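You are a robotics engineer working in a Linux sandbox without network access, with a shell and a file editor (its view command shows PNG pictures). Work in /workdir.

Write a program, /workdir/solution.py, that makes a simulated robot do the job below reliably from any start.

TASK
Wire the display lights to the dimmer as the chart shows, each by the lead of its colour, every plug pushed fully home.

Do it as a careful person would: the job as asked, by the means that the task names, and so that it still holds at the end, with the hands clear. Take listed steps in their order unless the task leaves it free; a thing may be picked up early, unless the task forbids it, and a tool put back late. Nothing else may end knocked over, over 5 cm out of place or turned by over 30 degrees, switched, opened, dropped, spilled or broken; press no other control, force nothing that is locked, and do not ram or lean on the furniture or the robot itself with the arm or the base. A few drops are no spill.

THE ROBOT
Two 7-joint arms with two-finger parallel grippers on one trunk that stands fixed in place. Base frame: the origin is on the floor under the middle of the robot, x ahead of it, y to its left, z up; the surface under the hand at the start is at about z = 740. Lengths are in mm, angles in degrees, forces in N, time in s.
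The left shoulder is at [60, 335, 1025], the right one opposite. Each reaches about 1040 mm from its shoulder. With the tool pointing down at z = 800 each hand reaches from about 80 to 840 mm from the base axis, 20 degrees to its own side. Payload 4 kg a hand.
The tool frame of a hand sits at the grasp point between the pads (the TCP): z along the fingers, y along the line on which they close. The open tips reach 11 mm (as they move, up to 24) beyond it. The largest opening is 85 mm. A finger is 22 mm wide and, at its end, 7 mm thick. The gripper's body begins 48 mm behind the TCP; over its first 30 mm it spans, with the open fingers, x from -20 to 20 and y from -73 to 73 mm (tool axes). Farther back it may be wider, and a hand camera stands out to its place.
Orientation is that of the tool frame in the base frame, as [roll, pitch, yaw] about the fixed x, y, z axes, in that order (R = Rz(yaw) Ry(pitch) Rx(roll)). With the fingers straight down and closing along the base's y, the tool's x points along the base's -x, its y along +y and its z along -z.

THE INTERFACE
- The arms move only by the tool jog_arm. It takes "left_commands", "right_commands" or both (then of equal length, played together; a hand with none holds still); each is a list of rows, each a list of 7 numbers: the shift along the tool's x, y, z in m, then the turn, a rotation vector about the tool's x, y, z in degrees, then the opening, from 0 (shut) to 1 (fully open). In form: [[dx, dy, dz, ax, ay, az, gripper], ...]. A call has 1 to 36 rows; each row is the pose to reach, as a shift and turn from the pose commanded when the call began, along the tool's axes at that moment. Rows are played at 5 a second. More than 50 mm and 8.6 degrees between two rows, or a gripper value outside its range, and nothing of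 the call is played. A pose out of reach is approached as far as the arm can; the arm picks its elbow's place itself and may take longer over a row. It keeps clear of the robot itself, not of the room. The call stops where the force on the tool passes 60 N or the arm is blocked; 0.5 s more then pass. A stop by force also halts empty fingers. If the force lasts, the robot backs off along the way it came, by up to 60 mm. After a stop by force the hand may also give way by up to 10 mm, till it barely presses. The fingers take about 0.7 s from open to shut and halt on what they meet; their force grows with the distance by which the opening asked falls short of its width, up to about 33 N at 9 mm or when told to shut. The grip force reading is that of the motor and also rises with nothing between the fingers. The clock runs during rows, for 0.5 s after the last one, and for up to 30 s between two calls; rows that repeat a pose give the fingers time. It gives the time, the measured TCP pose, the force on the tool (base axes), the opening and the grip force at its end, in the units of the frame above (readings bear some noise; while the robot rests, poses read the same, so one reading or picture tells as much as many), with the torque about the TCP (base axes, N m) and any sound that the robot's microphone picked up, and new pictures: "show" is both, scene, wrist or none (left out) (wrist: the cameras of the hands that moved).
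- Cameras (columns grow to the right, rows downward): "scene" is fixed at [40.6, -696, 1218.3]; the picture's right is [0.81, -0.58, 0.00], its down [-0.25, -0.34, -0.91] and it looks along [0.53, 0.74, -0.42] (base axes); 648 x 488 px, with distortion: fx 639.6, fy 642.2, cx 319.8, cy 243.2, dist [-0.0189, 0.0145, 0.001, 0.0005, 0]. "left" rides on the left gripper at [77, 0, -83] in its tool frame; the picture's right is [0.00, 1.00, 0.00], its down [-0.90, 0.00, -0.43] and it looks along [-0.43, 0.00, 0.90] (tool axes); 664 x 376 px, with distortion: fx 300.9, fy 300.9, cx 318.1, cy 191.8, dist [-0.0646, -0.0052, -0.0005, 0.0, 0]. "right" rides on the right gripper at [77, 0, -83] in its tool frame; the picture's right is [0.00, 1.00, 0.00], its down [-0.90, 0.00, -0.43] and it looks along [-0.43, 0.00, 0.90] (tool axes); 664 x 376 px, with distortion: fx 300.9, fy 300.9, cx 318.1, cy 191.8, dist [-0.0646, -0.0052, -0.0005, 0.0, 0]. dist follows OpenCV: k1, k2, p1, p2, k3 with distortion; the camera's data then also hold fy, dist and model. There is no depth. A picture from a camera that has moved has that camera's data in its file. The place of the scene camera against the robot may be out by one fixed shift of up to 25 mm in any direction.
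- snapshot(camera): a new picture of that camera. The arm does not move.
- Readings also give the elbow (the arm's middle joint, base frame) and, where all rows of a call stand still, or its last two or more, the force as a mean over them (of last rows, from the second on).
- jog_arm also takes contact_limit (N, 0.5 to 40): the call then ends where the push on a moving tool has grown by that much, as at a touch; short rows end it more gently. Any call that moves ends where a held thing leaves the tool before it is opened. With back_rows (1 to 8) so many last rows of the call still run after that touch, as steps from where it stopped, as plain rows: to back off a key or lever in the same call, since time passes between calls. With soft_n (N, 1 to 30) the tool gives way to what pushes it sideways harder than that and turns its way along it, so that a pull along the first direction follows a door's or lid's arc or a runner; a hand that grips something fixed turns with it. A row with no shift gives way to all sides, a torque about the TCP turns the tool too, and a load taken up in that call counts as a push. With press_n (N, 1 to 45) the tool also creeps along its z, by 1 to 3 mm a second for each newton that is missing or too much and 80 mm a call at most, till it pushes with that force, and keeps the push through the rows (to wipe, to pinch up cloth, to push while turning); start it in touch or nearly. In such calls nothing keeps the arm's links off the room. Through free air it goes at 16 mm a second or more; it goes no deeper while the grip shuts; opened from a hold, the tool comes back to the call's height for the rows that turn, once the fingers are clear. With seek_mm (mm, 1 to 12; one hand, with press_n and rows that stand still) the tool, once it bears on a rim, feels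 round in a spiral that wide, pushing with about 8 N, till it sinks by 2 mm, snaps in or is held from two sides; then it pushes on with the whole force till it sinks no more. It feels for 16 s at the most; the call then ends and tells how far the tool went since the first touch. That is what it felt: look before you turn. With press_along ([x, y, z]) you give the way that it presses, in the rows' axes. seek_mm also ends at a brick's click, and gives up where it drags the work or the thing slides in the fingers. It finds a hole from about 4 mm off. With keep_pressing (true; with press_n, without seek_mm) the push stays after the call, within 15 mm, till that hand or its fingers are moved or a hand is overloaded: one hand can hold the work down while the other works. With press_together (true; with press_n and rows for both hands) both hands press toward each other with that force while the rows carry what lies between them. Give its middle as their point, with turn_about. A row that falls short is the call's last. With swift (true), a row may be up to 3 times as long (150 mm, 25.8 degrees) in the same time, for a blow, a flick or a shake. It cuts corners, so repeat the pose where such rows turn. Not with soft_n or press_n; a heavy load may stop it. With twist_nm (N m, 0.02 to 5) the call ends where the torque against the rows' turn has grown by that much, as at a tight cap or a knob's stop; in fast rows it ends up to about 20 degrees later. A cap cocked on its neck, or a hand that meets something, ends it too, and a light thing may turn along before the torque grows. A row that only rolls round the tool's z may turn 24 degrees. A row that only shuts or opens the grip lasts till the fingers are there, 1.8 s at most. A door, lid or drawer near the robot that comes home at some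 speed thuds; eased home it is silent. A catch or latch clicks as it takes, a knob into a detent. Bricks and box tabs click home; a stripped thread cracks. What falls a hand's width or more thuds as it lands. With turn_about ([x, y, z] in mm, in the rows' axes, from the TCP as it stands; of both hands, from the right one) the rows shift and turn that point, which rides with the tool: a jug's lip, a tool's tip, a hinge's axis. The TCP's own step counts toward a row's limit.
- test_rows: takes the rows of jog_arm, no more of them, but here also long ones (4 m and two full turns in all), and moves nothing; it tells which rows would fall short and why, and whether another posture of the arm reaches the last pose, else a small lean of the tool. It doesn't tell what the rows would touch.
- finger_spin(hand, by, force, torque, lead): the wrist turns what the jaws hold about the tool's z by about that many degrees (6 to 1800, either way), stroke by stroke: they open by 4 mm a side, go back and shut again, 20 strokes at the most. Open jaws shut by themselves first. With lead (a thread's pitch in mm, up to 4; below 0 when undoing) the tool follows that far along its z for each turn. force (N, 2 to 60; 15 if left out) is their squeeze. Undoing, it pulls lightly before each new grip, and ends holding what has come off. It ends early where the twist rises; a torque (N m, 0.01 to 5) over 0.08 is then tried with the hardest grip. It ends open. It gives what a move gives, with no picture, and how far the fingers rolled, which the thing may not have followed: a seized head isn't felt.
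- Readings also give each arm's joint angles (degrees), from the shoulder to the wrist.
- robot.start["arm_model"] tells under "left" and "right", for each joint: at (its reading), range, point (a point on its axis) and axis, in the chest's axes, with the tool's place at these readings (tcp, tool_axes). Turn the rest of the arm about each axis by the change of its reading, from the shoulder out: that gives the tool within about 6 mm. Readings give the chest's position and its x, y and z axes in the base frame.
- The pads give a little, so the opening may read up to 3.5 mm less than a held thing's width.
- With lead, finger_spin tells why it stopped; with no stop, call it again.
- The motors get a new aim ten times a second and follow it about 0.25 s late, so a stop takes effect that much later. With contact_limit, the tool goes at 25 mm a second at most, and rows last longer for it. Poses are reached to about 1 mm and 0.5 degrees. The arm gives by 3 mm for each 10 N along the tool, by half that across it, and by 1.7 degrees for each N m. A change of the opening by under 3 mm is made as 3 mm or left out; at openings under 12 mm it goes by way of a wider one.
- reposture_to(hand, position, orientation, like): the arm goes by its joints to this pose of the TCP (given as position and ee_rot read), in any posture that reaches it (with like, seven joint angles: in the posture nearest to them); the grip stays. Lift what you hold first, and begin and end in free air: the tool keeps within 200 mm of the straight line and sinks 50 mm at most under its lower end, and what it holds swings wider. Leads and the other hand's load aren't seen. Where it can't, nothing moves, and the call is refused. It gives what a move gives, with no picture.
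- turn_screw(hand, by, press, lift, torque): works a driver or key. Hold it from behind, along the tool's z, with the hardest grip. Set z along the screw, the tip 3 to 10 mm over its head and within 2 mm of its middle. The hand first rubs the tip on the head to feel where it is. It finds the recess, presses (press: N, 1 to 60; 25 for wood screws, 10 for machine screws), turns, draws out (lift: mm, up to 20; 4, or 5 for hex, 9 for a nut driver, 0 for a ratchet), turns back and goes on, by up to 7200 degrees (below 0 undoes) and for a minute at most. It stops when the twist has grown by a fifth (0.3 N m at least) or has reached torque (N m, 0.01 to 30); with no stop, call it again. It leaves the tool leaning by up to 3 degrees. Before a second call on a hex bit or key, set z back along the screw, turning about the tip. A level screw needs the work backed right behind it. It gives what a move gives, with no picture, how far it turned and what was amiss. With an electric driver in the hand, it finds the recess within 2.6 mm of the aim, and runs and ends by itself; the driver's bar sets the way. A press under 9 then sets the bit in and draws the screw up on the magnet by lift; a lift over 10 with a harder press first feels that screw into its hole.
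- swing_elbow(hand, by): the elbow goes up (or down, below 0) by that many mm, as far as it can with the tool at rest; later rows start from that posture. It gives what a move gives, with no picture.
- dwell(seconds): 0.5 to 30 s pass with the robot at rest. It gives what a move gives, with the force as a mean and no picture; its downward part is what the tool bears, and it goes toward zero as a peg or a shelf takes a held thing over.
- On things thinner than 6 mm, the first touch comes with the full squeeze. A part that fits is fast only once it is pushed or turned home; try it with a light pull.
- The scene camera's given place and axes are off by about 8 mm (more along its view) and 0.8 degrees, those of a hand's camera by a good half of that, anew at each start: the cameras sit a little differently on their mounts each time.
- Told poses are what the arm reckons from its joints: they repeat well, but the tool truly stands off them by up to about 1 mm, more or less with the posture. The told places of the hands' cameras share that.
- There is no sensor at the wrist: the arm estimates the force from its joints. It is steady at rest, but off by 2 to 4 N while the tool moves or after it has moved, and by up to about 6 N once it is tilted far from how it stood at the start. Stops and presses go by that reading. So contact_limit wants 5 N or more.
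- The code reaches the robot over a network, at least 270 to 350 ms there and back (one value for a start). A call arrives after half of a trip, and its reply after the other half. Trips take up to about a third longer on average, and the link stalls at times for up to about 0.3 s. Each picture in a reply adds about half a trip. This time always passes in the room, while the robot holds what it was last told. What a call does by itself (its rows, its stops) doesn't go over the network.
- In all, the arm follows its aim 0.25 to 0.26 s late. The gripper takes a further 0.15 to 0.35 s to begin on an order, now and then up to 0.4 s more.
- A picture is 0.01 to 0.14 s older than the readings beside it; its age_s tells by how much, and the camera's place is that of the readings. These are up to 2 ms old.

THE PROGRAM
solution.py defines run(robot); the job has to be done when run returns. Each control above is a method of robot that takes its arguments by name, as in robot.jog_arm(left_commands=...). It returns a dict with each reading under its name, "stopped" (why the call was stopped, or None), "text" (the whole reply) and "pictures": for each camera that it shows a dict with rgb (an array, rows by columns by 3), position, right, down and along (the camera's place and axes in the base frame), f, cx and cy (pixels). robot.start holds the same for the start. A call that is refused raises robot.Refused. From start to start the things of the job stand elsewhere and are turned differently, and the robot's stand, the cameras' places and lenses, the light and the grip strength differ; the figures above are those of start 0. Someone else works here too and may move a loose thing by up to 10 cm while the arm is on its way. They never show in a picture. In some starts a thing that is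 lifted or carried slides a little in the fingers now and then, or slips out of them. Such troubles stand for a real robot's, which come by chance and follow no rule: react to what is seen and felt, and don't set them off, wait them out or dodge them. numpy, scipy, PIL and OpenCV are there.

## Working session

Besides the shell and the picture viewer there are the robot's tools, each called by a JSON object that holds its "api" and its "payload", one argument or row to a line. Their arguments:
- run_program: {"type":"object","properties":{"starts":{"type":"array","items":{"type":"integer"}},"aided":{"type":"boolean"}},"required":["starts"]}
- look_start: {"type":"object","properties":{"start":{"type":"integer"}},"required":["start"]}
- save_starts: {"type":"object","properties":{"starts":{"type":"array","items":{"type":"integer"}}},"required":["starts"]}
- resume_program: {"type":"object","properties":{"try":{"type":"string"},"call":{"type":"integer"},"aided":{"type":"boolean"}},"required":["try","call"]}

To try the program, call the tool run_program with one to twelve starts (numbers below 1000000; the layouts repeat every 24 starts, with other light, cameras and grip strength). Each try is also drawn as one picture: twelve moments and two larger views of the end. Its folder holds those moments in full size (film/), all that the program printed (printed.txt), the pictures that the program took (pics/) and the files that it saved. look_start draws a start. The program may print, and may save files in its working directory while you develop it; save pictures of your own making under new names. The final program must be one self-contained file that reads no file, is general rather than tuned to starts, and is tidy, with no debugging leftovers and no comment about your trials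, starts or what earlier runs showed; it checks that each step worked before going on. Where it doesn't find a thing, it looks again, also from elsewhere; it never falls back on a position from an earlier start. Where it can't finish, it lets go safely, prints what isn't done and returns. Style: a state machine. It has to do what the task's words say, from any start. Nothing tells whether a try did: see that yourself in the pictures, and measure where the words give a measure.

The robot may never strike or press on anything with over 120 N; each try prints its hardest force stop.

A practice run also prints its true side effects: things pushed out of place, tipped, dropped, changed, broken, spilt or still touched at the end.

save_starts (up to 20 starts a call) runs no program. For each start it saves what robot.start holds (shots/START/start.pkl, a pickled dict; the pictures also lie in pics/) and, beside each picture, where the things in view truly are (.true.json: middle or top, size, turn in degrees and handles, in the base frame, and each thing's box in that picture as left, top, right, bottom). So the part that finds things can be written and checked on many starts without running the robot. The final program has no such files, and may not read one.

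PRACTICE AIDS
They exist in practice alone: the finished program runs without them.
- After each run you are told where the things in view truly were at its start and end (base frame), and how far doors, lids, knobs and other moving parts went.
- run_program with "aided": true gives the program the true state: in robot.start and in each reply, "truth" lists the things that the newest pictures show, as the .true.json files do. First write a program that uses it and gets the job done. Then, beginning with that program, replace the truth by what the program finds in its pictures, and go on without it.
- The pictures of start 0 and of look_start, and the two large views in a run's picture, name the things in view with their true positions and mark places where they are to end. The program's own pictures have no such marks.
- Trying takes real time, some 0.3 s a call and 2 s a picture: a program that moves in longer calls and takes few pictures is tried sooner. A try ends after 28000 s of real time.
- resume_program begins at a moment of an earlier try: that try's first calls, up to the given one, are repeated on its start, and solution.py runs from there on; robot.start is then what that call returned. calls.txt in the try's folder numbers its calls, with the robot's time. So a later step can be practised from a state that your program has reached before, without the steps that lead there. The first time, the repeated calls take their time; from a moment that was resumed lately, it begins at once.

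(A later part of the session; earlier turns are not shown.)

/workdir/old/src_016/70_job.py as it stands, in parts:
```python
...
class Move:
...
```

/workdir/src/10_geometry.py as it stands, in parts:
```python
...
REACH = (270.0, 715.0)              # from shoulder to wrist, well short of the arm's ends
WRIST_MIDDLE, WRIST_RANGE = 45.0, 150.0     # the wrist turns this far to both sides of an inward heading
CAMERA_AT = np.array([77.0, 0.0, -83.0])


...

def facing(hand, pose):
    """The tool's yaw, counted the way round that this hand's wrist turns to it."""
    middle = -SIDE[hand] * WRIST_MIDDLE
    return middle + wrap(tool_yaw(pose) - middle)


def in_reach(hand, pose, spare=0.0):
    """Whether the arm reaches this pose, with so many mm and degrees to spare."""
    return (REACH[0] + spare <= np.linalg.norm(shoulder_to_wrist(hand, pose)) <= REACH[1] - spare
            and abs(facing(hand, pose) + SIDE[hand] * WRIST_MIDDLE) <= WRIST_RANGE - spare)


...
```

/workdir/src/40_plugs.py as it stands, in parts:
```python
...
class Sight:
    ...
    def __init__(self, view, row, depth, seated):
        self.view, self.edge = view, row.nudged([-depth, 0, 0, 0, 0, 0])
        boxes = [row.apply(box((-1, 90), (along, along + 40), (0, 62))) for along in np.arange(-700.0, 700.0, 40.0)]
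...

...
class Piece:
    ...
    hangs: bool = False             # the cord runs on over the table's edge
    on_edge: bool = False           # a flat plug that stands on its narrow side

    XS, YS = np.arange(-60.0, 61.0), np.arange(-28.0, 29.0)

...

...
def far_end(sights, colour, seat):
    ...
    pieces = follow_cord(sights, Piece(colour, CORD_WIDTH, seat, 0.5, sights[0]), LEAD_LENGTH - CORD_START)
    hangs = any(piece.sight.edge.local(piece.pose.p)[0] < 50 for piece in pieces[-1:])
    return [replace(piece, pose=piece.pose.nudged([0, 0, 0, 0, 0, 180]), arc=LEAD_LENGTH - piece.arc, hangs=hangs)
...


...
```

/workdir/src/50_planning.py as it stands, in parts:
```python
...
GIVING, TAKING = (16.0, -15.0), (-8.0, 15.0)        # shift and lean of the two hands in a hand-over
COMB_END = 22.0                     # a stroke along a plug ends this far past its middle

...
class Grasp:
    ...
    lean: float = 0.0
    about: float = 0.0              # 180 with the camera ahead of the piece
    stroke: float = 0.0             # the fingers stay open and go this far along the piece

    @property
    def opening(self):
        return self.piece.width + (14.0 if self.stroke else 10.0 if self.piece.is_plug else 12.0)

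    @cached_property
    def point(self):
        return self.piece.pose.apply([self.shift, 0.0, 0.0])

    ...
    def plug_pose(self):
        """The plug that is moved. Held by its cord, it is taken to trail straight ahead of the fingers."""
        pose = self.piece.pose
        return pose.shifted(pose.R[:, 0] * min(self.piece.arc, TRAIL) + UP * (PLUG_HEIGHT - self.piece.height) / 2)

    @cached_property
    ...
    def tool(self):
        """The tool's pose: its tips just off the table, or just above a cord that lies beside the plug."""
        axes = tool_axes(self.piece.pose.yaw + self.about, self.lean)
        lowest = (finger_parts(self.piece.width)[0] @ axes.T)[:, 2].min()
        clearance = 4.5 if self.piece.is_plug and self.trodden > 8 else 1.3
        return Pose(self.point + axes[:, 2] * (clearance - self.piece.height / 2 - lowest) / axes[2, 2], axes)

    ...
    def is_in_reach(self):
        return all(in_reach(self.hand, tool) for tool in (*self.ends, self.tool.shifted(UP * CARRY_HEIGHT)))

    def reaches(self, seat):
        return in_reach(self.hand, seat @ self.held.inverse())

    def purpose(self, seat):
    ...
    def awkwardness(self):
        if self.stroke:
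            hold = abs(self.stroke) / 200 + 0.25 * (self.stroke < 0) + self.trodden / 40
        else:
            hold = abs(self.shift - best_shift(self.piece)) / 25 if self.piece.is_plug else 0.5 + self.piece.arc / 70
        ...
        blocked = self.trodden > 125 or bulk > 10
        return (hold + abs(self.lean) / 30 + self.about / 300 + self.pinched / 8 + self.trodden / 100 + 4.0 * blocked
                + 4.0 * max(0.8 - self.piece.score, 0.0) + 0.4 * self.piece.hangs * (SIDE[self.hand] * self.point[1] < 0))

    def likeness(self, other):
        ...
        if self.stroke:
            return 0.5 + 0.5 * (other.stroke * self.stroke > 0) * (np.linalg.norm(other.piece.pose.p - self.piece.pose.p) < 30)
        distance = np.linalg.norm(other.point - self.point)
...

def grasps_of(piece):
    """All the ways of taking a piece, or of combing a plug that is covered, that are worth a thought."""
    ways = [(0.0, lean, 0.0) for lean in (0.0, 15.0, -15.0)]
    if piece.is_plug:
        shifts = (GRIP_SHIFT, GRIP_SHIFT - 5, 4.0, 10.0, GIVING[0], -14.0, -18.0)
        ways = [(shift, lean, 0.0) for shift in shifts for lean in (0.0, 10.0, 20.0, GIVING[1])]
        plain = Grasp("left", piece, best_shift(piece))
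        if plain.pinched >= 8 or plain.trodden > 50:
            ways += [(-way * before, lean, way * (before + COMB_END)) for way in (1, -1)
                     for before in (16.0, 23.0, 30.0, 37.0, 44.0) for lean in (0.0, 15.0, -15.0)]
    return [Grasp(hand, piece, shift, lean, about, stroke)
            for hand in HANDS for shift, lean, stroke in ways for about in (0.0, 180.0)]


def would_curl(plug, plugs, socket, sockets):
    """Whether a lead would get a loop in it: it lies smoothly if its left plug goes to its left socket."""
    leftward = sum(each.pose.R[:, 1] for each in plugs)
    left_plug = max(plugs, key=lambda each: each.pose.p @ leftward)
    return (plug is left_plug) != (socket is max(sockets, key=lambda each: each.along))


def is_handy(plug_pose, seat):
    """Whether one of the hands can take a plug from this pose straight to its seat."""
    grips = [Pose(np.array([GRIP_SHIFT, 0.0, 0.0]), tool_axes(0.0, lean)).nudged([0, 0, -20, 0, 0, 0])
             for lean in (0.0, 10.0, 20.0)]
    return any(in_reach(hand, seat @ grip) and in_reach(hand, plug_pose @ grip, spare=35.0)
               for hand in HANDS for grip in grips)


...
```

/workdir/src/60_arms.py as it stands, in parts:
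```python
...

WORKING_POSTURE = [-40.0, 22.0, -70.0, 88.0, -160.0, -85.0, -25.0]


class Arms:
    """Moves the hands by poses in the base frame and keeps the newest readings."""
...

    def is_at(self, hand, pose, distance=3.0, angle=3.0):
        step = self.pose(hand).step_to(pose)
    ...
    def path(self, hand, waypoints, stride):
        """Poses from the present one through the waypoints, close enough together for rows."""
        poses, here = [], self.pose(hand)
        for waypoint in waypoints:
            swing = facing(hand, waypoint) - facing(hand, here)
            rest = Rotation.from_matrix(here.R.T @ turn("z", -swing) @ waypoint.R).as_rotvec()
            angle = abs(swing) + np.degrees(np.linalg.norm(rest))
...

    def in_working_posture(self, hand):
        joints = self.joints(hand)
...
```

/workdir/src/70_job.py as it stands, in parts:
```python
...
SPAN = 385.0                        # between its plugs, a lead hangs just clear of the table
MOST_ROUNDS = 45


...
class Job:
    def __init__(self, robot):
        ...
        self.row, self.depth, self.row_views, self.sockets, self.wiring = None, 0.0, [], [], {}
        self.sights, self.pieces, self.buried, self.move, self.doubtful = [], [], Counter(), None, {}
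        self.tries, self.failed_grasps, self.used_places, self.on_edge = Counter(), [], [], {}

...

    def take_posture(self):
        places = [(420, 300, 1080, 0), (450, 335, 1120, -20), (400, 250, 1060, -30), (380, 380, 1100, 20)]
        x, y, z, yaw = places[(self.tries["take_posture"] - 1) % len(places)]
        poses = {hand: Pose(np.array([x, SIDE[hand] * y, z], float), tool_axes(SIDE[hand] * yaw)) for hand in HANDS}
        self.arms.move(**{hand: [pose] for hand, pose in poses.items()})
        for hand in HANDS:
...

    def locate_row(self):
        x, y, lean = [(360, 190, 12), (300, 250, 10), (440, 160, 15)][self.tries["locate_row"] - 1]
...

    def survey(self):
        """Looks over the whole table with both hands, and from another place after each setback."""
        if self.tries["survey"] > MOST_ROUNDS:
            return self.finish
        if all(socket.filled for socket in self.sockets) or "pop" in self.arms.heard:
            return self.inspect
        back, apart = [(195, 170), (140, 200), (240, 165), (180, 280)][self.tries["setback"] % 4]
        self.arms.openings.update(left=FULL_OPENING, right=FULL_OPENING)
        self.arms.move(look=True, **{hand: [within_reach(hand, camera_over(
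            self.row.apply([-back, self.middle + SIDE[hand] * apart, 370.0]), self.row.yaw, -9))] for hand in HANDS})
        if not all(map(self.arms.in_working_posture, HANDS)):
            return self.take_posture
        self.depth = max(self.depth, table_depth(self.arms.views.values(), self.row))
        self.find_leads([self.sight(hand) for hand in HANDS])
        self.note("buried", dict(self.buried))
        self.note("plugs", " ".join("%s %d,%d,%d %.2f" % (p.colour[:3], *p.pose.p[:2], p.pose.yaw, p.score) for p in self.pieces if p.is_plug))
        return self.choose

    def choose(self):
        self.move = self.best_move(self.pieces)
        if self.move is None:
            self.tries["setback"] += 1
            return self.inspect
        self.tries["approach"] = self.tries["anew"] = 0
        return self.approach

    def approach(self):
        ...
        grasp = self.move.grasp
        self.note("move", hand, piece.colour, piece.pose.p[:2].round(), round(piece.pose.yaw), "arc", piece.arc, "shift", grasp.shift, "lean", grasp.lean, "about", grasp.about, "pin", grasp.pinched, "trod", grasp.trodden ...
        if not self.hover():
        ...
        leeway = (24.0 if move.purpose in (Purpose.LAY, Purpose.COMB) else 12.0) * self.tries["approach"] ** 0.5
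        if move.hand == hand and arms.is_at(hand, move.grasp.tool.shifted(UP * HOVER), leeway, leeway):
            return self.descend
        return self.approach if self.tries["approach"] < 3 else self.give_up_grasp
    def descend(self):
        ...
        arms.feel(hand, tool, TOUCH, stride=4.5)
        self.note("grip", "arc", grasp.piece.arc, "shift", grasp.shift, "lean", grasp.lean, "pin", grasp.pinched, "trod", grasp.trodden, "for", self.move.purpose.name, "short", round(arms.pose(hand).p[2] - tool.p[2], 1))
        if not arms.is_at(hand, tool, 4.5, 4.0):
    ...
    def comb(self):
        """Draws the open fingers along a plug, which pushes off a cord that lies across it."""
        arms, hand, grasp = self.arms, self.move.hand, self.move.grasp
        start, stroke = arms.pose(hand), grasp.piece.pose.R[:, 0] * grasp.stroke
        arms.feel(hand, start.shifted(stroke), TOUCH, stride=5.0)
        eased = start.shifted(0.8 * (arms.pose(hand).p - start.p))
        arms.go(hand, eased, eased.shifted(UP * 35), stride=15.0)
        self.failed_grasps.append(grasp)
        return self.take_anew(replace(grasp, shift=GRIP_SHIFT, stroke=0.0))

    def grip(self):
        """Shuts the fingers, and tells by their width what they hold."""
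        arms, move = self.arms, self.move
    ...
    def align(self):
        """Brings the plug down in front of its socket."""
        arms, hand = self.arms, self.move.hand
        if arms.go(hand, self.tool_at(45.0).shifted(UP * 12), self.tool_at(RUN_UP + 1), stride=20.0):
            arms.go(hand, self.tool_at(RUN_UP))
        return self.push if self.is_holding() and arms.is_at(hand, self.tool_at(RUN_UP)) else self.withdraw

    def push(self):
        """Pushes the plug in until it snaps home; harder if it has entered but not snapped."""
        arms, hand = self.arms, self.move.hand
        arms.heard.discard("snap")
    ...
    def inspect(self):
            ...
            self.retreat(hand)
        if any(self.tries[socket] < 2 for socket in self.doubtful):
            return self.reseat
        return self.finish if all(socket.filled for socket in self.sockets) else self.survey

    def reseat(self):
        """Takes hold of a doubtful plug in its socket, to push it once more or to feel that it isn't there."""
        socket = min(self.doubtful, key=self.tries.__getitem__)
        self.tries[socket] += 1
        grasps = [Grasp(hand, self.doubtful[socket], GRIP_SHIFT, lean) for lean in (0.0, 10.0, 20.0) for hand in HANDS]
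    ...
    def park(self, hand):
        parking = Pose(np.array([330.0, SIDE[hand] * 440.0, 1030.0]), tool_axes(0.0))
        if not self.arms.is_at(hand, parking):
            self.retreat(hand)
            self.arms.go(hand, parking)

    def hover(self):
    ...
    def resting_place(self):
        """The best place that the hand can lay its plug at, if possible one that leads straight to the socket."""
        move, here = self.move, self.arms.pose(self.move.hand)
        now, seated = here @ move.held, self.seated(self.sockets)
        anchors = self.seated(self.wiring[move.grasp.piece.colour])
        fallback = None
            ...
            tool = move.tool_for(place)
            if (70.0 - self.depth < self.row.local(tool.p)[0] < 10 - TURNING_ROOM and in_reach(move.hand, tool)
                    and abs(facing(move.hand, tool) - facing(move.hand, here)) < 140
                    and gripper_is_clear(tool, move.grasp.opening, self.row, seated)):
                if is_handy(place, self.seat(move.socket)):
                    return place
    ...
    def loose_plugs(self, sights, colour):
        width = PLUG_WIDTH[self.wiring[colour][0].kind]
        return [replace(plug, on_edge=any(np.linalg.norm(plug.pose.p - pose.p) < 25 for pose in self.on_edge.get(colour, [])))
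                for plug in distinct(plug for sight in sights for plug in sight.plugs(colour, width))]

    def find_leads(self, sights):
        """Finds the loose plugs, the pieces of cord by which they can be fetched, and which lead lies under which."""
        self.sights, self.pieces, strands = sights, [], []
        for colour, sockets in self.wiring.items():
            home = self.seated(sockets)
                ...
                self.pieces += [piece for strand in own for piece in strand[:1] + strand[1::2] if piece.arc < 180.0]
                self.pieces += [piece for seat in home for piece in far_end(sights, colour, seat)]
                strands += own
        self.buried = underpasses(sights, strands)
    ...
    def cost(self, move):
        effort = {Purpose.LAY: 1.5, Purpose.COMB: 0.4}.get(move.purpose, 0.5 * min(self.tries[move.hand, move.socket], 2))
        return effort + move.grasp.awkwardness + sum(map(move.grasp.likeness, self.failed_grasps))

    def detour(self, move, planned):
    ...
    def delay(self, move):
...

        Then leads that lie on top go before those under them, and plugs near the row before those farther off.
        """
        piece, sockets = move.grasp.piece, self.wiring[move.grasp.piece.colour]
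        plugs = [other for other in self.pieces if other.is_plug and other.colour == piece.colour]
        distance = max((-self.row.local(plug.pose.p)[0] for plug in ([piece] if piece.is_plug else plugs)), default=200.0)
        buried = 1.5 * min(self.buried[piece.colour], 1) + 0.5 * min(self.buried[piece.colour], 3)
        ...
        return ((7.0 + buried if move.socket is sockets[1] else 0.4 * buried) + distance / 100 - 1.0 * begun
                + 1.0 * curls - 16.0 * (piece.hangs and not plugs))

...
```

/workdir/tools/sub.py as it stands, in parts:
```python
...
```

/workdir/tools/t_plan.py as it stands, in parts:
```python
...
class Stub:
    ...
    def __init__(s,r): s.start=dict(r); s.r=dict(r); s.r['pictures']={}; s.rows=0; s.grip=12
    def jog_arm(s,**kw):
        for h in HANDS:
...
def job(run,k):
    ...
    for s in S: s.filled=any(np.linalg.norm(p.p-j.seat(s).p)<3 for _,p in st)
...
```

```bash
cd /workdir
cat > /tmp/e1.py <<'EOF'
exec(open('tools/sub.py').read())
G='src/10_geometry.py'
sub(G,'''WRIST_MIDDLE, WRIST_RANGE = 45.0, 150.0     # the wrist turns this far to both sides of an inward heading
CAMERA_AT = np.array([77.0, 0.0, -83.0])
''','''WRIST_RANGE = 150.0                 # the tool turns this far to both sides of a posture's middle heading
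CAMERA_AT = np.array([77.0, 0.0, -83.0])


class Posture(Enum):
    """An arm with its elbow out and its wrist bent one way or the other: the tool's middle heading, and the joints."""
    INWARD = -45.0, (-40.0, 22.0, -70.0, 88.0, -160.0, -85.0, -25.0)
    OUTWARD = 135.0, (-40.0, 22.0, -70.0, 88.0, 20.0, 85.0, 155.0)

    def __init__(self, middle, joints):
        self.middle, self.joints = middle, joints
''')
sub(G,'''def facing(hand, pose):
    """The tool's yaw, counted the way round that this hand's wrist turns to it."""
    middle = -SIDE[hand] * WRIST_MIDDLE
    return middle + wrap(tool_yaw(pose) - middle)


def in_reach(hand, pose, spare=0.0):
    """Whether the arm reaches this pose, with so many mm and degrees to spare."""
    return (REACH[0] + spare <= np.linalg.norm(shoulder_to_wrist(hand, pose)) <= REACH[1] - spare
            and abs(facing(hand, pose) + SIDE[hand] * WRIST_MIDDLE) <= WRIST_RANGE - spare)
''','''def facing(hand, posture, pose):
    """How far the wrist is turned from its middle when the tool has this pose."""
    return wrap(tool_yaw(pose) - SIDE[hand] * posture.middle)


def in_reach(hand, posture, pose, spare=0.0):
    """Whether the arm reaches this pose, with so many mm and degrees to spare."""
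    return (REACH[0] + spare <= np.linalg.norm(shoulder_to_wrist(hand, pose)) <= REACH[1] - spare
            and abs(facing(hand, posture, pose)) <= WRIST_RANGE - spare)
''')
A='src/60_arms.py'
sub(A,'''WORKING_POSTURE = [-40.0, 22.0, -70.0, 88.0, -160.0, -85.0, -25.0]


''','')
sub(A,'''        poses, here = [], self.pose(hand)
        for waypoint in waypoints:
            swing = facing(hand, waypoint) - facing(hand, here)
''','''        poses, here, posture = [], self.pose(hand), self.posture(hand)
        for waypoint in waypoints:
            swing = facing(hand, posture, waypoint) - facing(hand, posture, here)
''')
sub(A,'''    def is_at(self, hand, pose,''','''    def posture(self, hand):
        return Posture.INWARD if self.joints(hand)[5] < 0 else Posture.OUTWARD

    def is_in(self, hand, posture):
        """Whether the arm has this posture, with no joint wound the long way round."""
        joints = self.joints(hand)
        return self.posture(hand) is posture and joints[1] > 0 and joints[2] < 30 and abs(joints[4] - posture.joints[4]) < 160

    def is_at(self, hand, pose,''')
s=open(A).read(); i=s.index('    def in_working_posture')
open(A,'w').write(s[:i]+'''    def change_posture(self, hand, pose, posture):
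        angles = Rotation.from_matrix(pose.R).as_euler("xyz", degrees=True)
        self.call("reposture_to", hand=hand, position=pose.p.tolist(), orientation=angles.tolist(), like=list(posture.joints))


''')
Q='src/40_plugs.py'
sub(Q,'''        self.view, self.edge = view, row.nudged([-depth, 0, 0, 0, 0, 0])''','''        self.view, self.row, self.depth = view, row, depth''')
sub(Q,'''    hangs = any(piece.sight.edge.local(piece.pose.p)[0] < 50 for piece in pieces[-1:])''','''    hangs = any(piece.from_row > piece.sight.depth - 50 for piece in pieces[-1:])''')
sub(Q,'''    on_edge: bool = False           # a flat plug that stands on its narrow side
''','''    on_edge: bool = False           # a flat plug that stands on its narrow side
    urgent: bool = False            # that plug lies where other leads will cover it, or is hidden already
''')
sub(Q,'''    @cached_property
    def strays(self):''','''    @property
    def from_row(self):
        return -self.sight.row.local(self.pose.p)[0]

    @cached_property
    def strays(self):''')
P='src/50_planning.py'
sub(P,'''COMB_END = 22.0 ''','''ROLL = 15.0                         # beside the row, the gripper leans this far away from it
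COMB_END = 22.0 ''')
sub(P,'''    about: float = 0.0              # 180 with the camera ahead of the piece
    stroke: float = 0.0             # the fingers stay open and go this far along the piece

    @property
    def opening(self):
        return self.piece.width + (14.0 if self.stroke else 10.0 if self.piece.is_plug else 12.0)
''','''    roll: float = 0.0               # about the piece's length
    stroke: float = 0.0             # the fingers stay open and go this far along the piece
    about: float = 0.0              # 180 with the camera ahead of the piece
    posture: Posture = Posture.INWARD

    @property
    def opening(self):
        return self.piece.width + (14.0 if self.stroke else 7.0 if self.roll else 10.0 if self.piece.is_plug else 12.0)
''')
sub(P,'''        """The plug that is moved. Held by its cord, it is taken to trail straight ahead of the fingers."""
        pose = self.piece.pose
        return pose.shifted(pose.R[:, 0] * min(self.piece.arc, TRAIL) + UP * (PLUG_HEIGHT - self.piece.height) / 2)
''','''        """The plug that is moved, once the pads have tipped it. Held by its cord, it is taken to trail straight ahead."""
        rise = (PLUG_HEIGHT - self.piece.height + self.piece.width * np.sin(np.radians(abs(self.roll)))) / 2
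        return self.piece.pose @ Pose(np.zeros(3), turn("x", self.roll)) @ level_pose([min(self.piece.arc, TRAIL), 0, rise], 0)
''')
sub(P,'''        axes = tool_axes(self.piece.pose.yaw + self.about, self.lean)
        lowest = (finger_parts(self.piece.width)[0] @ axes.T)[:, 2].min()
        clearance = 4.5 if self.piece.is_plug and self.trodden > 8 else 1.3
''','''        axes = self.plug_pose.R @ tool_axes(self.about, self.lean)
        pads = np.concatenate([*finger_parts(self.piece.width)[::4], *finger_parts(self.opening)[::4]])
        lowest = (pads @ axes[2]).min()
        clearance = 0.5 if self.roll else 4.5 if self.piece.is_plug and self.trodden > 8 else 1.3
''')
sub(P,'''        return all(in_reach(self.hand, tool) for tool in (*self.ends, self.tool.shifted(UP * CARRY_HEIGHT)))

    def reaches(self, seat):
        return in_reach(self.hand, seat @ self.held.inverse())
''','''        return all(in_reach(self.hand, self.posture, tool) for tool in (*self.ends, self.tool.shifted(UP * CARRY_HEIGHT)))

    def reaches(self, seat):
        return in_reach(self.hand, self.posture, seat @ self.held.inverse())
''')
sub(P,'''            hold = abs(self.stroke) / 200 + 0.25 * (self.stroke < 0) + self.trodden / 40
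''','''            swept_on = self.piece.stray_area(-24.0 * np.sign(self.stroke), 7, self.piece.width / 2)
            hold = abs(self.stroke) / 200 + 0.25 * (self.stroke < 0) + self.trodden / 40 + min(swept_on / 15, 2.0)
''')
sub(P,'''        return (hold + abs(self.lean) / 30 + self.about / 300 +''','''        return (hold + (abs(self.lean) + abs(self.roll)) / 30 + self.about / 300 +''')
sub(P,'''            return 0.5 + 0.5 * (other.stroke''','''            return 0.6 + 1.4 * (other.stroke''')
s=open(P).read(); i=s.index('def grasps_of'); j=s.index('def would_curl')
open(P,'w').write(s[:i]+'''def grasps_of(piece):
    """All the ways of taking a piece, or of combing a plug that is covered, that are worth a thought."""
    ways = [(0.0, lean) for lean in (0.0, 15.0, -15.0)]
    if piece.is_plug:
        shifts = (GRIP_SHIFT, GRIP_SHIFT - 5, 4.0, 10.0, GIVING[0], -14.0, -18.0)
        ways = [(shift, lean) for shift in shifts for lean in (0.0, 10.0, 20.0, GIVING[1])]
        if piece.from_row < 70.0 and not piece.on_edge:
            away = np.sign(piece.sight.row.R[:, 0] @ piece.pose.R[:, 1])
            ways += [(shift, lean, away * ROLL) for shift, lean in ways]
        plain = Grasp("left", piece, best_shift(piece))
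        if plain.pinched >= 8 or plain.trodden > 50:
            ways += [(-way * before, lean, 0.0, way * (before + COMB_END)) for way in (1, -1)
                     for before in (16.0, 23.0, 30.0, 37.0, 44.0) for lean in (0.0, 15.0, -15.0)]
    grasps = [Grasp(hand, piece, *way, about=about) for hand in HANDS for way in ways for about in (0.0, 180.0)]
    return grasps + [replace(grasp, posture=Posture.OUTWARD) for grasp in grasps if piece.is_plug and not piece.on_edge
                     and not grasp.about and 70.0 < SIDE[grasp.hand] * piece.pose.yaw % 360.0 < 200.0]


'''+s[j:])
sub(P,'''def is_handy(plug_pose, seat):
    """Whether one of the hands can take a plug from this pose straight to its seat."""
    grips = [Pose(np.array([GRIP_SHIFT, 0.0, 0.0]), tool_axes(0.0, lean)).nudged([0, 0, -20, 0, 0, 0])
             for lean in (0.0, 10.0, 20.0)]
    return any(in_reach(hand, seat @ grip) and in_reach(hand, plug_pose @ grip, spare=35.0)
               for hand in HANDS for grip in grips)
''','''def is_handy(plug_pose, seat, on_edge):
    """Whether a plug can be taken from this pose straight to its seat: by one hand, or if it stands on edge by both."""
    def grip(shift, lean):
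        return Pose(np.array([shift, 0.0, 0.0]), tool_axes(0.0, lean)).nudged([0, 0, -20, 0, 0, 0])

    ways = [(GIVING, TAKING)] if on_edge else [((GRIP_SHIFT, lean),) * 2 for lean in (0.0, 10.0, 20.0)]
    return any(in_reach(hand, Posture.INWARD, plug_pose @ grip(*first), spare=35.0)
               and in_reach(OTHER[hand] if on_edge else hand, Posture.INWARD, seat @ grip(*last))
               for hand in HANDS for first, last in ways)
''')
EOF
python /tmp/e1.py && grep -n "edge\b" src/*.py | grep -v on_edge | head
```

```text
src/40_plugs.py:27:    edge, rear, front = width / 2 - 0.8, PLUG_REAR + 0.8, PLUG_FRONT - 0.8
src/40_plugs.py:28:    return weighted((0.4, lattice(np.linspace(rear, front - 3, 7), (-edge, edge), heights)),
src/40_plugs.py:29:                    (0.1, lattice((rear,), (-edge, edge), heights)),
src/40_plugs.py:30:                    (0.15, lattice((front,), np.linspace(-edge, edge, 4), heights[-1:])),
src/40_plugs.py:33:                    (-0.4, lattice((-10, 0, 10), (-edge - 8, edge + 8), (0,))),
src/40_plugs.py:134:    hangs: bool = False             # the cord runs on over the table's edge
src/40_plugs.py:236:    """How far a plug of this colour stands out of its socket, judged by its rear edge; None if it isn't there."""
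src/40_plugs.py:242:    edge = offsets[0] + 0.25 * peak(rise * (offsets < 6))
src/40_plugs.py:243:    return -float(edge) if profile[(offsets > edge + 2) & (offsets < edge + 14)].mean() > 0.45 else None
src/50_planning.py:17:    HAND_OVER = auto()              # to pass a flat plug that stands on edge to the other hand, which takes it flat
```

```bash
cd /workdir && cat > /tmp/e2.py <<'EOF'
exec(open('tools/sub.py').read())
sub('src/50_planning.py','''piece.from_row < 70.0 and not piece.on_edge:''','''piece.from_row < 70.0:''')
J='src/70_job.py'
sub(J,'''MOST_ROUNDS = 45
''','''SURVEYS = ((195, 215), (140, 120), (240, 165), (130, 290), (180, 150))   # cameras: back from the row, and to each side
MOST_ROUNDS = 45
''')
sub(J,'''        self.sights, self.pieces, self.buried, self.move, self.doubtful = [], [], Counter(), None, {}
''','''        self.sights, self.pieces, self.buried, self.move = [], [], Counter(), None
        self.doubtful, self.to_reseat = {}, []
''')
s=open(J).read(); i=s.index('    def take_posture'); j=s.index('    def locate_row')
open(J,'w').write(s[:i]+'''    def take_posture(self):
        self.arms.move(**{hand: [self.free_places(hand)[0]] for hand in HANDS})
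        return self.locate_row if all(self.assume(hand, Posture.INWARD) for hand in HANDS) else self.finish

'''+s[j:])
s=open(J).read(); i=s.index('    def survey'); j=s.index('    def choose')
open(J,'w').write(s[:i]+'''    def survey(self):
        """Looks over the whole table with both hands; from another place after each setback, or if a plug is missing."""
        if self.to_reseat:
            return self.reseat
        if self.tries["survey"] > MOST_ROUNDS:
            return self.finish
        if all(socket.filled for socket in self.sockets) or "pop" in self.arms.heard:
            return self.inspect
        if not all(self.assume(hand, Posture.INWARD) for hand in HANDS):
            return self.finish
        self.arms.openings.update(left=FULL_OPENING, right=FULL_OPENING)
        self.sights = []
        for again in (0, 1):
            back, apart = SURVEYS[(self.tries["setback"] + again) % len(SURVEYS)]
            self.arms.move(look=True, **{hand: [within_reach(hand, camera_over(
                self.row.apply([-back, self.middle + SIDE[hand] * apart, 370.0]), self.row.yaw, -9))] for hand in HANDS})
            self.depth = max(self.depth, table_depth(self.arms.views.values(), self.row))
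            self.sights += [self.sight(hand) for hand in HANDS]
            self.find_leads()
            if sum(piece.is_plug for piece in self.pieces) == sum(not socket.filled for socket in self.sockets):
                break
        self.note("buried", dict(self.buried), len(self.sights))
        self.note("plugs", " ".join("%s %d,%d,%d %.2f%s" % (p.colour[:3], *p.pose.p[:2], p.pose.yaw, p.score, "!" * p.urgent) for p in self.pieces if p.is_plug))
        return self.choose

'''+s[j:])
sub(J,'''"lean", grasp.lean, "about", grasp.about,''','''"lean", grasp.lean, "roll", grasp.roll, grasp.posture.name[0], "about", grasp.about,''')
sub(J,'''        if move.hand == hand and arms.is_at(hand, move.grasp.tool.shifted(UP * HOVER), leeway, leeway):
''','''        if (move.hand == hand and move.grasp.posture is arms.posture(hand)
                and arms.is_at(hand, move.grasp.tool.shifted(UP * HOVER), leeway, leeway)):
''')
sub(J,'''"lean", grasp.lean, "pin", grasp.pinched, "trod", grasp.trodden, "for", self.move.purpose.name, "short"''','''"lean", grasp.lean, "roll", grasp.roll, "pin", grasp.pinched, "trod", grasp.trodden, "for", self.move.purpose.name, "short"''')
sub(J,'''        if any(self.tries[socket] < 2 for socket in self.doubtful):
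            return self.reseat
        return self.finish if all(socket.filled for socket in self.sockets) else self.survey
''','''        self.to_reseat = [socket for socket in self.doubtful if self.tries[socket] < 2]
        return self.finish if all(socket.filled for socket in self.sockets) and not self.to_reseat else self.survey
''')
sub(J,'''        socket = min(self.doubtful, key=self.tries.__getitem__)
''','''        socket = self.to_reseat.pop()
''')
sub(J,'''        parking = Pose(np.array([330.0, SIDE[hand] * 440.0, 1030.0]), tool_axes(0.0))
        if not self.arms.is_at(hand, parking):
            self.retreat(hand)
            self.arms.go(hand, parking)
''','''        parking = Pose(np.array([330.0, SIDE[hand] * 440.0, 1030.0]), tool_axes(SIDE[hand] * 20.0))
        if not self.arms.is_at(hand, parking):
            self.retreat(hand)
            self.arms.go(hand, parking)

    def free_places(self, hand):
        places = ((420, 300, 1080, 0), (450, 335, 1120, 20), (400, 250, 1060, 30), (380, 380, 1100, 45))
        return [Pose(np.array([x, SIDE[hand] * y, z], float), tool_axes(SIDE[hand] * yaw)) for x, y, z, yaw in places]

    def assume(self, hand, posture):
        """Brings an arm into this posture, high over its own side of the table; tells whether it is in it."""
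        for pose in self.free_places(hand):
            if not self.arms.is_in(hand, posture):
                self.retreat(hand)
                self.arms.go(hand, pose)
                self.arms.change_posture(hand, pose, posture)
        return self.arms.is_in(hand, posture)
''')
sub(J,'''        arms, hand = self.arms, self.move.hand
        goal = self.move.grasp.tool.shifted(UP * HOVER)
        way = [goal]
        if not arms.is_at(hand, goal, 40.0, 25.0):
            self.park(OTHER[hand])
            way = [self.raised(hand, arms.pose(hand)), self.raised(hand, goal), goal]
        arms.openings[hand] = self.move.grasp.opening
''','''        arms, hand, grasp = self.arms, self.move.hand, self.move.grasp
        goal = grasp.tool.shifted(UP * HOVER)
        way = [goal]
        if not (arms.is_at(hand, goal, 40.0, 25.0) and arms.is_in(hand, grasp.posture)):
            self.park(OTHER[hand])
            if not self.assume(hand, grasp.posture):
                return False
            way = [self.raised(hand, arms.pose(hand)), self.raised(hand, goal), goal]
        arms.openings[hand] = grasp.opening
''')
sub(J,'''        move, here = self.move, self.arms.pose(self.move.hand)
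        now, seated = here @ move.held, self.seated(self.sockets)
''','''        move, here, posture = self.move, self.arms.pose(self.move.hand), self.move.grasp.posture
        now, seated = here @ move.held, self.seated(self.sockets)
''')
sub(J,'''10 - TURNING_ROOM and in_reach(move.hand, tool)
                    and abs(facing(move.hand, tool) - facing(move.hand, here)) < 140
''','''10 - TURNING_ROOM and in_reach(move.hand, posture, tool)
                    and abs(facing(move.hand, posture, tool) - facing(move.hand, posture, here)) < 140
''')
sub(J,'''is_handy(place, self.seat(move.socket)):''','''is_handy(place, self.seat(move.socket), move.grasp.piece.on_edge):''')
sub(J,'''        return [replace(plug, on_edge=any(np.linalg.norm(plug.pose.p - pose.p) < 25 for pose in self.on_edge.get(colour, [])))
                for plug in''','''        return [replace(plug, on_edge=any(np.linalg.norm(plug.pose.p - pose.p) < 25 for pose in self.on_edge.get(colour, [])),
                        urgent=plug.from_row < 100 and abs(self.row.local(plug.pose.p)[1] - self.middle) < 130)
                for plug in''')
sub(J,'''    def find_leads(self, sights):''','''    def find_leads(self):''')
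sub(J,'''        self.sights, self.pieces, strands = sights, [], []
''','''        sights, self.pieces, strands = self.sights, [], []
''')
sub(J,'''                self.pieces += [piece for seat in home for piece in far_end(sights, colour, seat)]
''','''                self.pieces += [replace(piece, urgent=not own or own[0][0].urgent)
                                for seat in home for piece in far_end(sights, colour, seat)]
''')
sub(J,'''        effort = {Purpose.LAY: 1.5, Purpose.COMB: 0.4}.get(move.purpose, 0.5 * min(self.tries[move.hand, move.socket], 2))
''','''        effort = {Purpose.LAY: 1.5, Purpose.COMB: 0.4}.get(move.purpose, 0.5 * min(self.tries[move.hand, move.socket], 2))
        effort += 0.6 * (move.grasp.posture is not self.arms.posture(move.hand))
''')
sub(J,'''        Then leads that lie on top go before those under them, and plugs near the row before those farther off.
''','''        Then leads that lie on top go before those under them, and plugs near the row before those farther off.
        Only a plug that hangs from the table or is about to be covered by the others does not wait.
''')
sub(J,'''        distance = max((-self.row.local(plug.pose.p)[0] for plug in''','''        distance = max((plug.from_row for plug in''')
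sub(J,'''                + 1.0 * curls - 16.0 * (piece.hangs and not plugs))''','''                + 1.0 * curls - 8.0 * (piece.hangs and not plugs) - 8.0 * piece.urgent)''')
EOF
python /tmp/e2.py && sed -i 's/j.depth=287; j.find_leads(\[Sight(view(L\[k\],h,m),row,j.depth,j.seated(S)) for h in HANDS\]); return j/j.depth=287; j.sights=[Sight(view(L[k],h,m),row,j.depth,j.seated(S)) for h in HANDS]; j.find_leads(); return j/' tools/t_plan.py && python - <<'EOF'
exec(open('/workdir/tools/sub.py').read())
sub('/workdir/tools/t_plan.py',"'lean',g.lean,g.about,","'lean',g.lean,g.roll,g.about,g.posture.name[0],'!'*g.piece.urgent,")
sub('/workdir/tools/t_plan.py',"    def jog_arm(s,**kw):","    def reposture_to(s,hand,position,orientation,like):\n        s.r[hand+'_joint angles']=like; s.r['stopped']=None; return dict(s.r)\n    def jog_arm(s,**kw):")
EOF
python tools/t_plan.py 017_start19:0,1,2 017_start21:0,1,2 017_start3:0,1,2
```

```text
Traceback (most recent call last):
  File "/workdir/tools/t_plan.py", line 35, in <module>
    print(run,k,'%.1f %.1f'%(t1-t,t2-t1),dict(j.buried),g.hand,g.piece.colour,g.piece.pose.p[:2].round(),round(g.piece.pose.yaw),'arc',g.piece.arc,'sh',g.shift,g.stroke,'lean',g.lean,g.roll,g.about,g.posture.name[0],'!'*g.piece.urgent,'pin',g.pinched,g.trodden,mv.purpose.name,round(mv.socket.along-j.middle),'cost %.2f'%j.cost(mv),seq[1:4])
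                                                                                                                                                                                                                        ~~~^~~~~~~~~~~~~~~
TypeError: can't multiply sequence by non-int of type 'numpy.bool'
```

```bash
cd /workdir && sed -i "s/'!'\*g.piece.urgent/'!'*int(g.piece.urgent)/" tools/t_plan.py && sed -i 's/"!" \* p.urgent/"!" * int(p.urgent)/' src/70_job.py && python tools/t_plan.py 017_start19:0,1,2 017_start21:0,1,2 017_start3:0,1,2
```

```text
017_start19 21 1.1 0.6 {'yellow': 1} right blue [ 619. -125.] 116 arc 0.0 sh -4.0 0.0 lean 0.0 -15.0 0.0 I ! pin 0 0 INSERT 20 cost 0.50 ['grip', 'lift', 'carry']
017_start19 34 1.1 0.6 {'yellow': 1} right blue [ 620. -125.] 116 arc 0.0 sh -4.0 0.0 lean 0.0 -15.0 0.0 I ! pin 0 0 INSERT 20 cost 0.50 ['grip', 'lift', 'carry']
017_start19 47 1.2 0.6 {'yellow': 1, 'black': 2} left blue [ 621. -122.] 64 arc 0.0 sh -4.0 0.0 lean 0.0 -15.0 0.0 I ! pin 0 0 INSERT 320 cost 0.50 ['grip', 'lift', 'carry']
017_start21 21 1.0 0.5 {} right blue [614. -78.] 73 arc 0.0 sh -4.0 0.0 lean 0.0 0.0 0.0 I ! pin 0 0 INSERT 20 cost 0.00 ['grip', 'lift', 'carry']
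017_start21 34 1.0 0.6 {} right yellow [633.  13.] -124 arc 0.0 sh -4.0 0.0 lean 0.0 0.0 0.0 O ! pin 0 0 INSERT -20 cost 0.00 ['grip', 'lift', 'carry']
017_start21 47 1.1 0.6 {'blue': 1} right yellow [633.  13.] -122 arc 0.0 sh -4.0 0.0 lean 0.0 0.0 0.0 O ! pin 0 0 INSERT -20 cost 0.00 ['grip', 'lift', 'carry']
017_start3 23 1.2 0.6 {} left yellow [666. 178.] -103 arc 0.0 sh -4.0 0.0 lean 0.0 15.0 0.0 I ! pin 0 0 INSERT -20 cost 0.50 ['grip', 'lift', 'carry']
017_start3 36 1.1 0.7 {} left yellow [665. 178.] -103 arc 0.0 sh -9.0 0.0 lean 0.0 15.0 0.0 I ! pin 0 0 INSERT -20 cost 0.70 ['grip', 'lift', 'carry']
017_start3 49 1.3 0.7 {} left yellow [665. 178.] -103 arc 0.0 sh -9.0 0.0 lean 0.0 15.0 0.0 I ! pin 0 0 INSERT -20 cost 0.70 ['grip', 'lift', 'carry']
```

View /workdir/view/a.png

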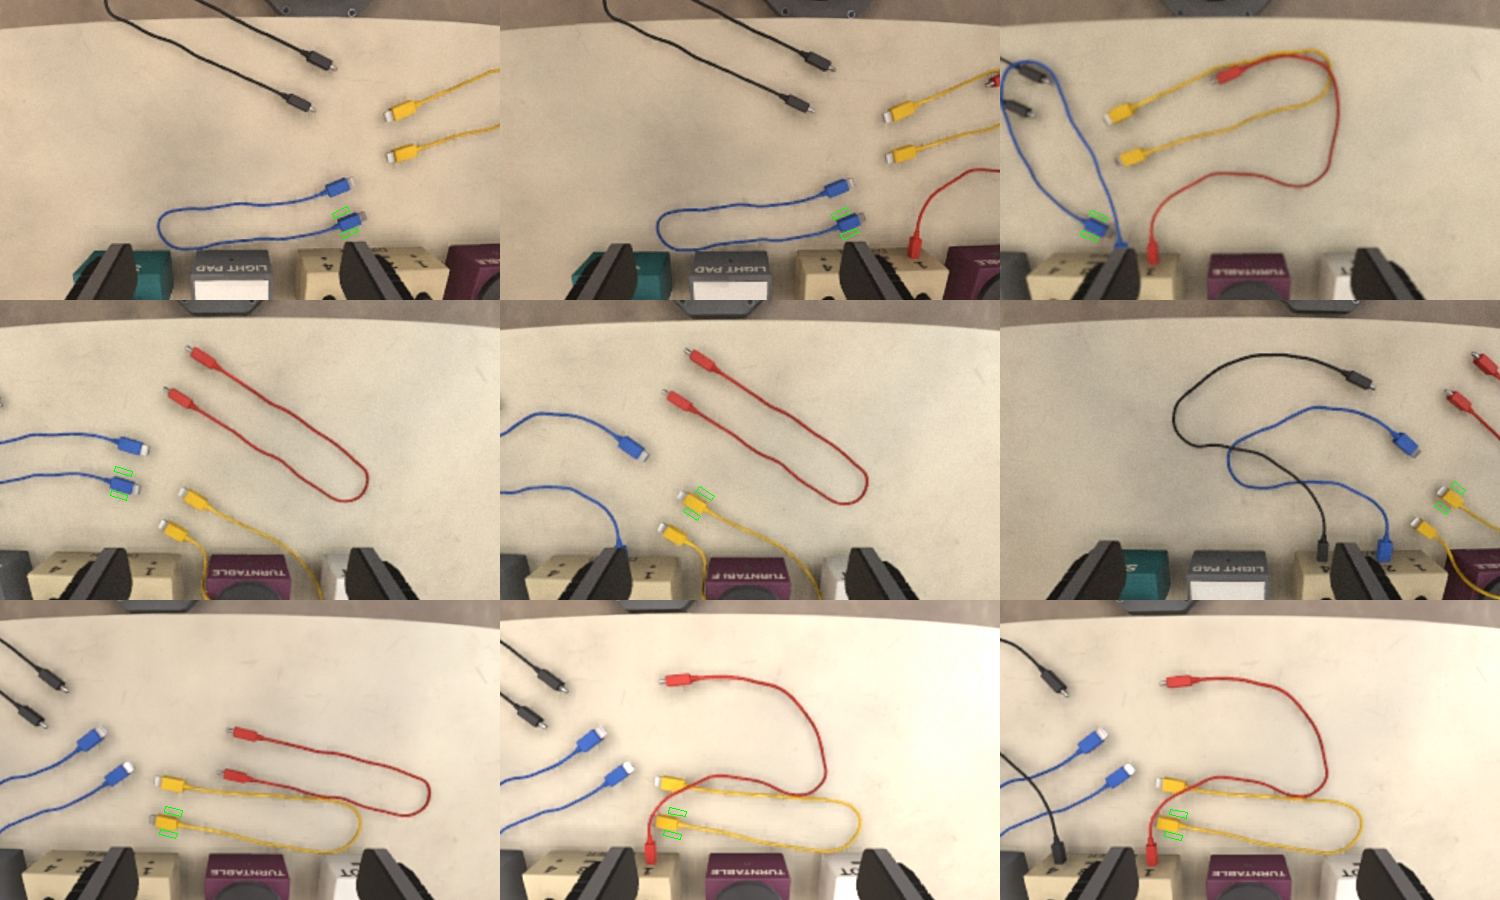

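```bash
cd /workdir && cat > tools/t_why.py <<'EOF'
from t_plan import *
run,no,col=sys.argv[1],int(sys.argv[2]),sys.argv[3]
k=[k for k,t in notes(run) if t.startswith('plugs')][no]; j=job(run,k)
for p in j.pieces:
    if p.colour==col and p.is_plug:
        print('plug',p.pose.p.round(),round(p.pose.yaw),'from row',round(p.from_row),p.urgent)
        ms=[Move(g,s,g.purpose(j.seat(s))) for g in grasps_of(p) if g.is_in_reach for s in j.wiring[col] if not s.filled]
        ms=[m for m in sorted(ms,key=lambda m:j.cost(m)+j.delay(m)) if all(gripper_is_clear(t,m.grasp.opening,j.row,j.seated(j.sockets)) for t in m.grasp.ends)]
        for m in ms[:4]: g=m.grasp; print('  ',g.hand,g.shift,g.lean,g.roll,g.about,g.posture.name,m.purpose.name,round(j.cost(m),2),round(j.delay(m),2))
EOF
python tools/t_why.py 017_start21 1 yellow; cat tools/t_dist.py | head -20; python tools/t_dist.py | tail -26
```

```text
plug [677. -15. 746.] -126 from row 33 True
   left -4.0 -15.0 15.0 0.0 INWARD LAY 2.5 -7.67
   left -9.0 -15.0 15.0 0.0 INWARD LAY 2.7 -7.67
   left 4.0 -15.0 15.0 0.0 INWARD LAY 2.82 -7.67
   left -4.0 10.0 15.0 180.0 INWARD LAY 2.93 -7.67
plug [633.  13. 746.] -124 from row 76 True
   right -4.0 0.0 0.0 0.0 OUTWARD INSERT 0.6 -6.24
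   right -9.0 0.0 0.0 0.0 OUTWARD INSERT 0.8 -6.24
   left -4.0 0.0 0.0 0.0 INWARD LAY 1.5 -6.24
   left -9.0 0.0 0.0 0.0 INWARD LAY 1.7 -6.24
from lib import *
for run in sys.argv[1:]:
    L=load(run); N=notes(run); row,m,S=cal(run); mid=np.mean([s.along for s in S])
    ks=[k for k,t in N if t.startswith('plugs')]; out=[]
    for a,b in list(zip(ks,ks[1:]))[:9]:
        mv=[t for k,t in N if a<=k<b and t.startswith('move')]
        if not mv: continue
        w=mv[-1].split(); col=w[2]; snap=any('snap' in t for k,t in N if a<k<b)
        A,B=tplugs(L[a]),tplugs(L[b]); d=[]
        for n,c,y,tl in A:
            if n==col: continue
            e=min([np.linalg.norm(np.array(c)-c2) for n2,c2,_,_ in B if n2==n],default=999)
            if e>20: d.append('%s%d'%(n[:3],e))
        out.append(('%s>%s'%(col[:3],w[-1]) if snap else col[:3]+'~')+('(%s)'%','.join(d) if d else ''))
    print(run[-2:].replace('t',' '),' '.join(out))
```

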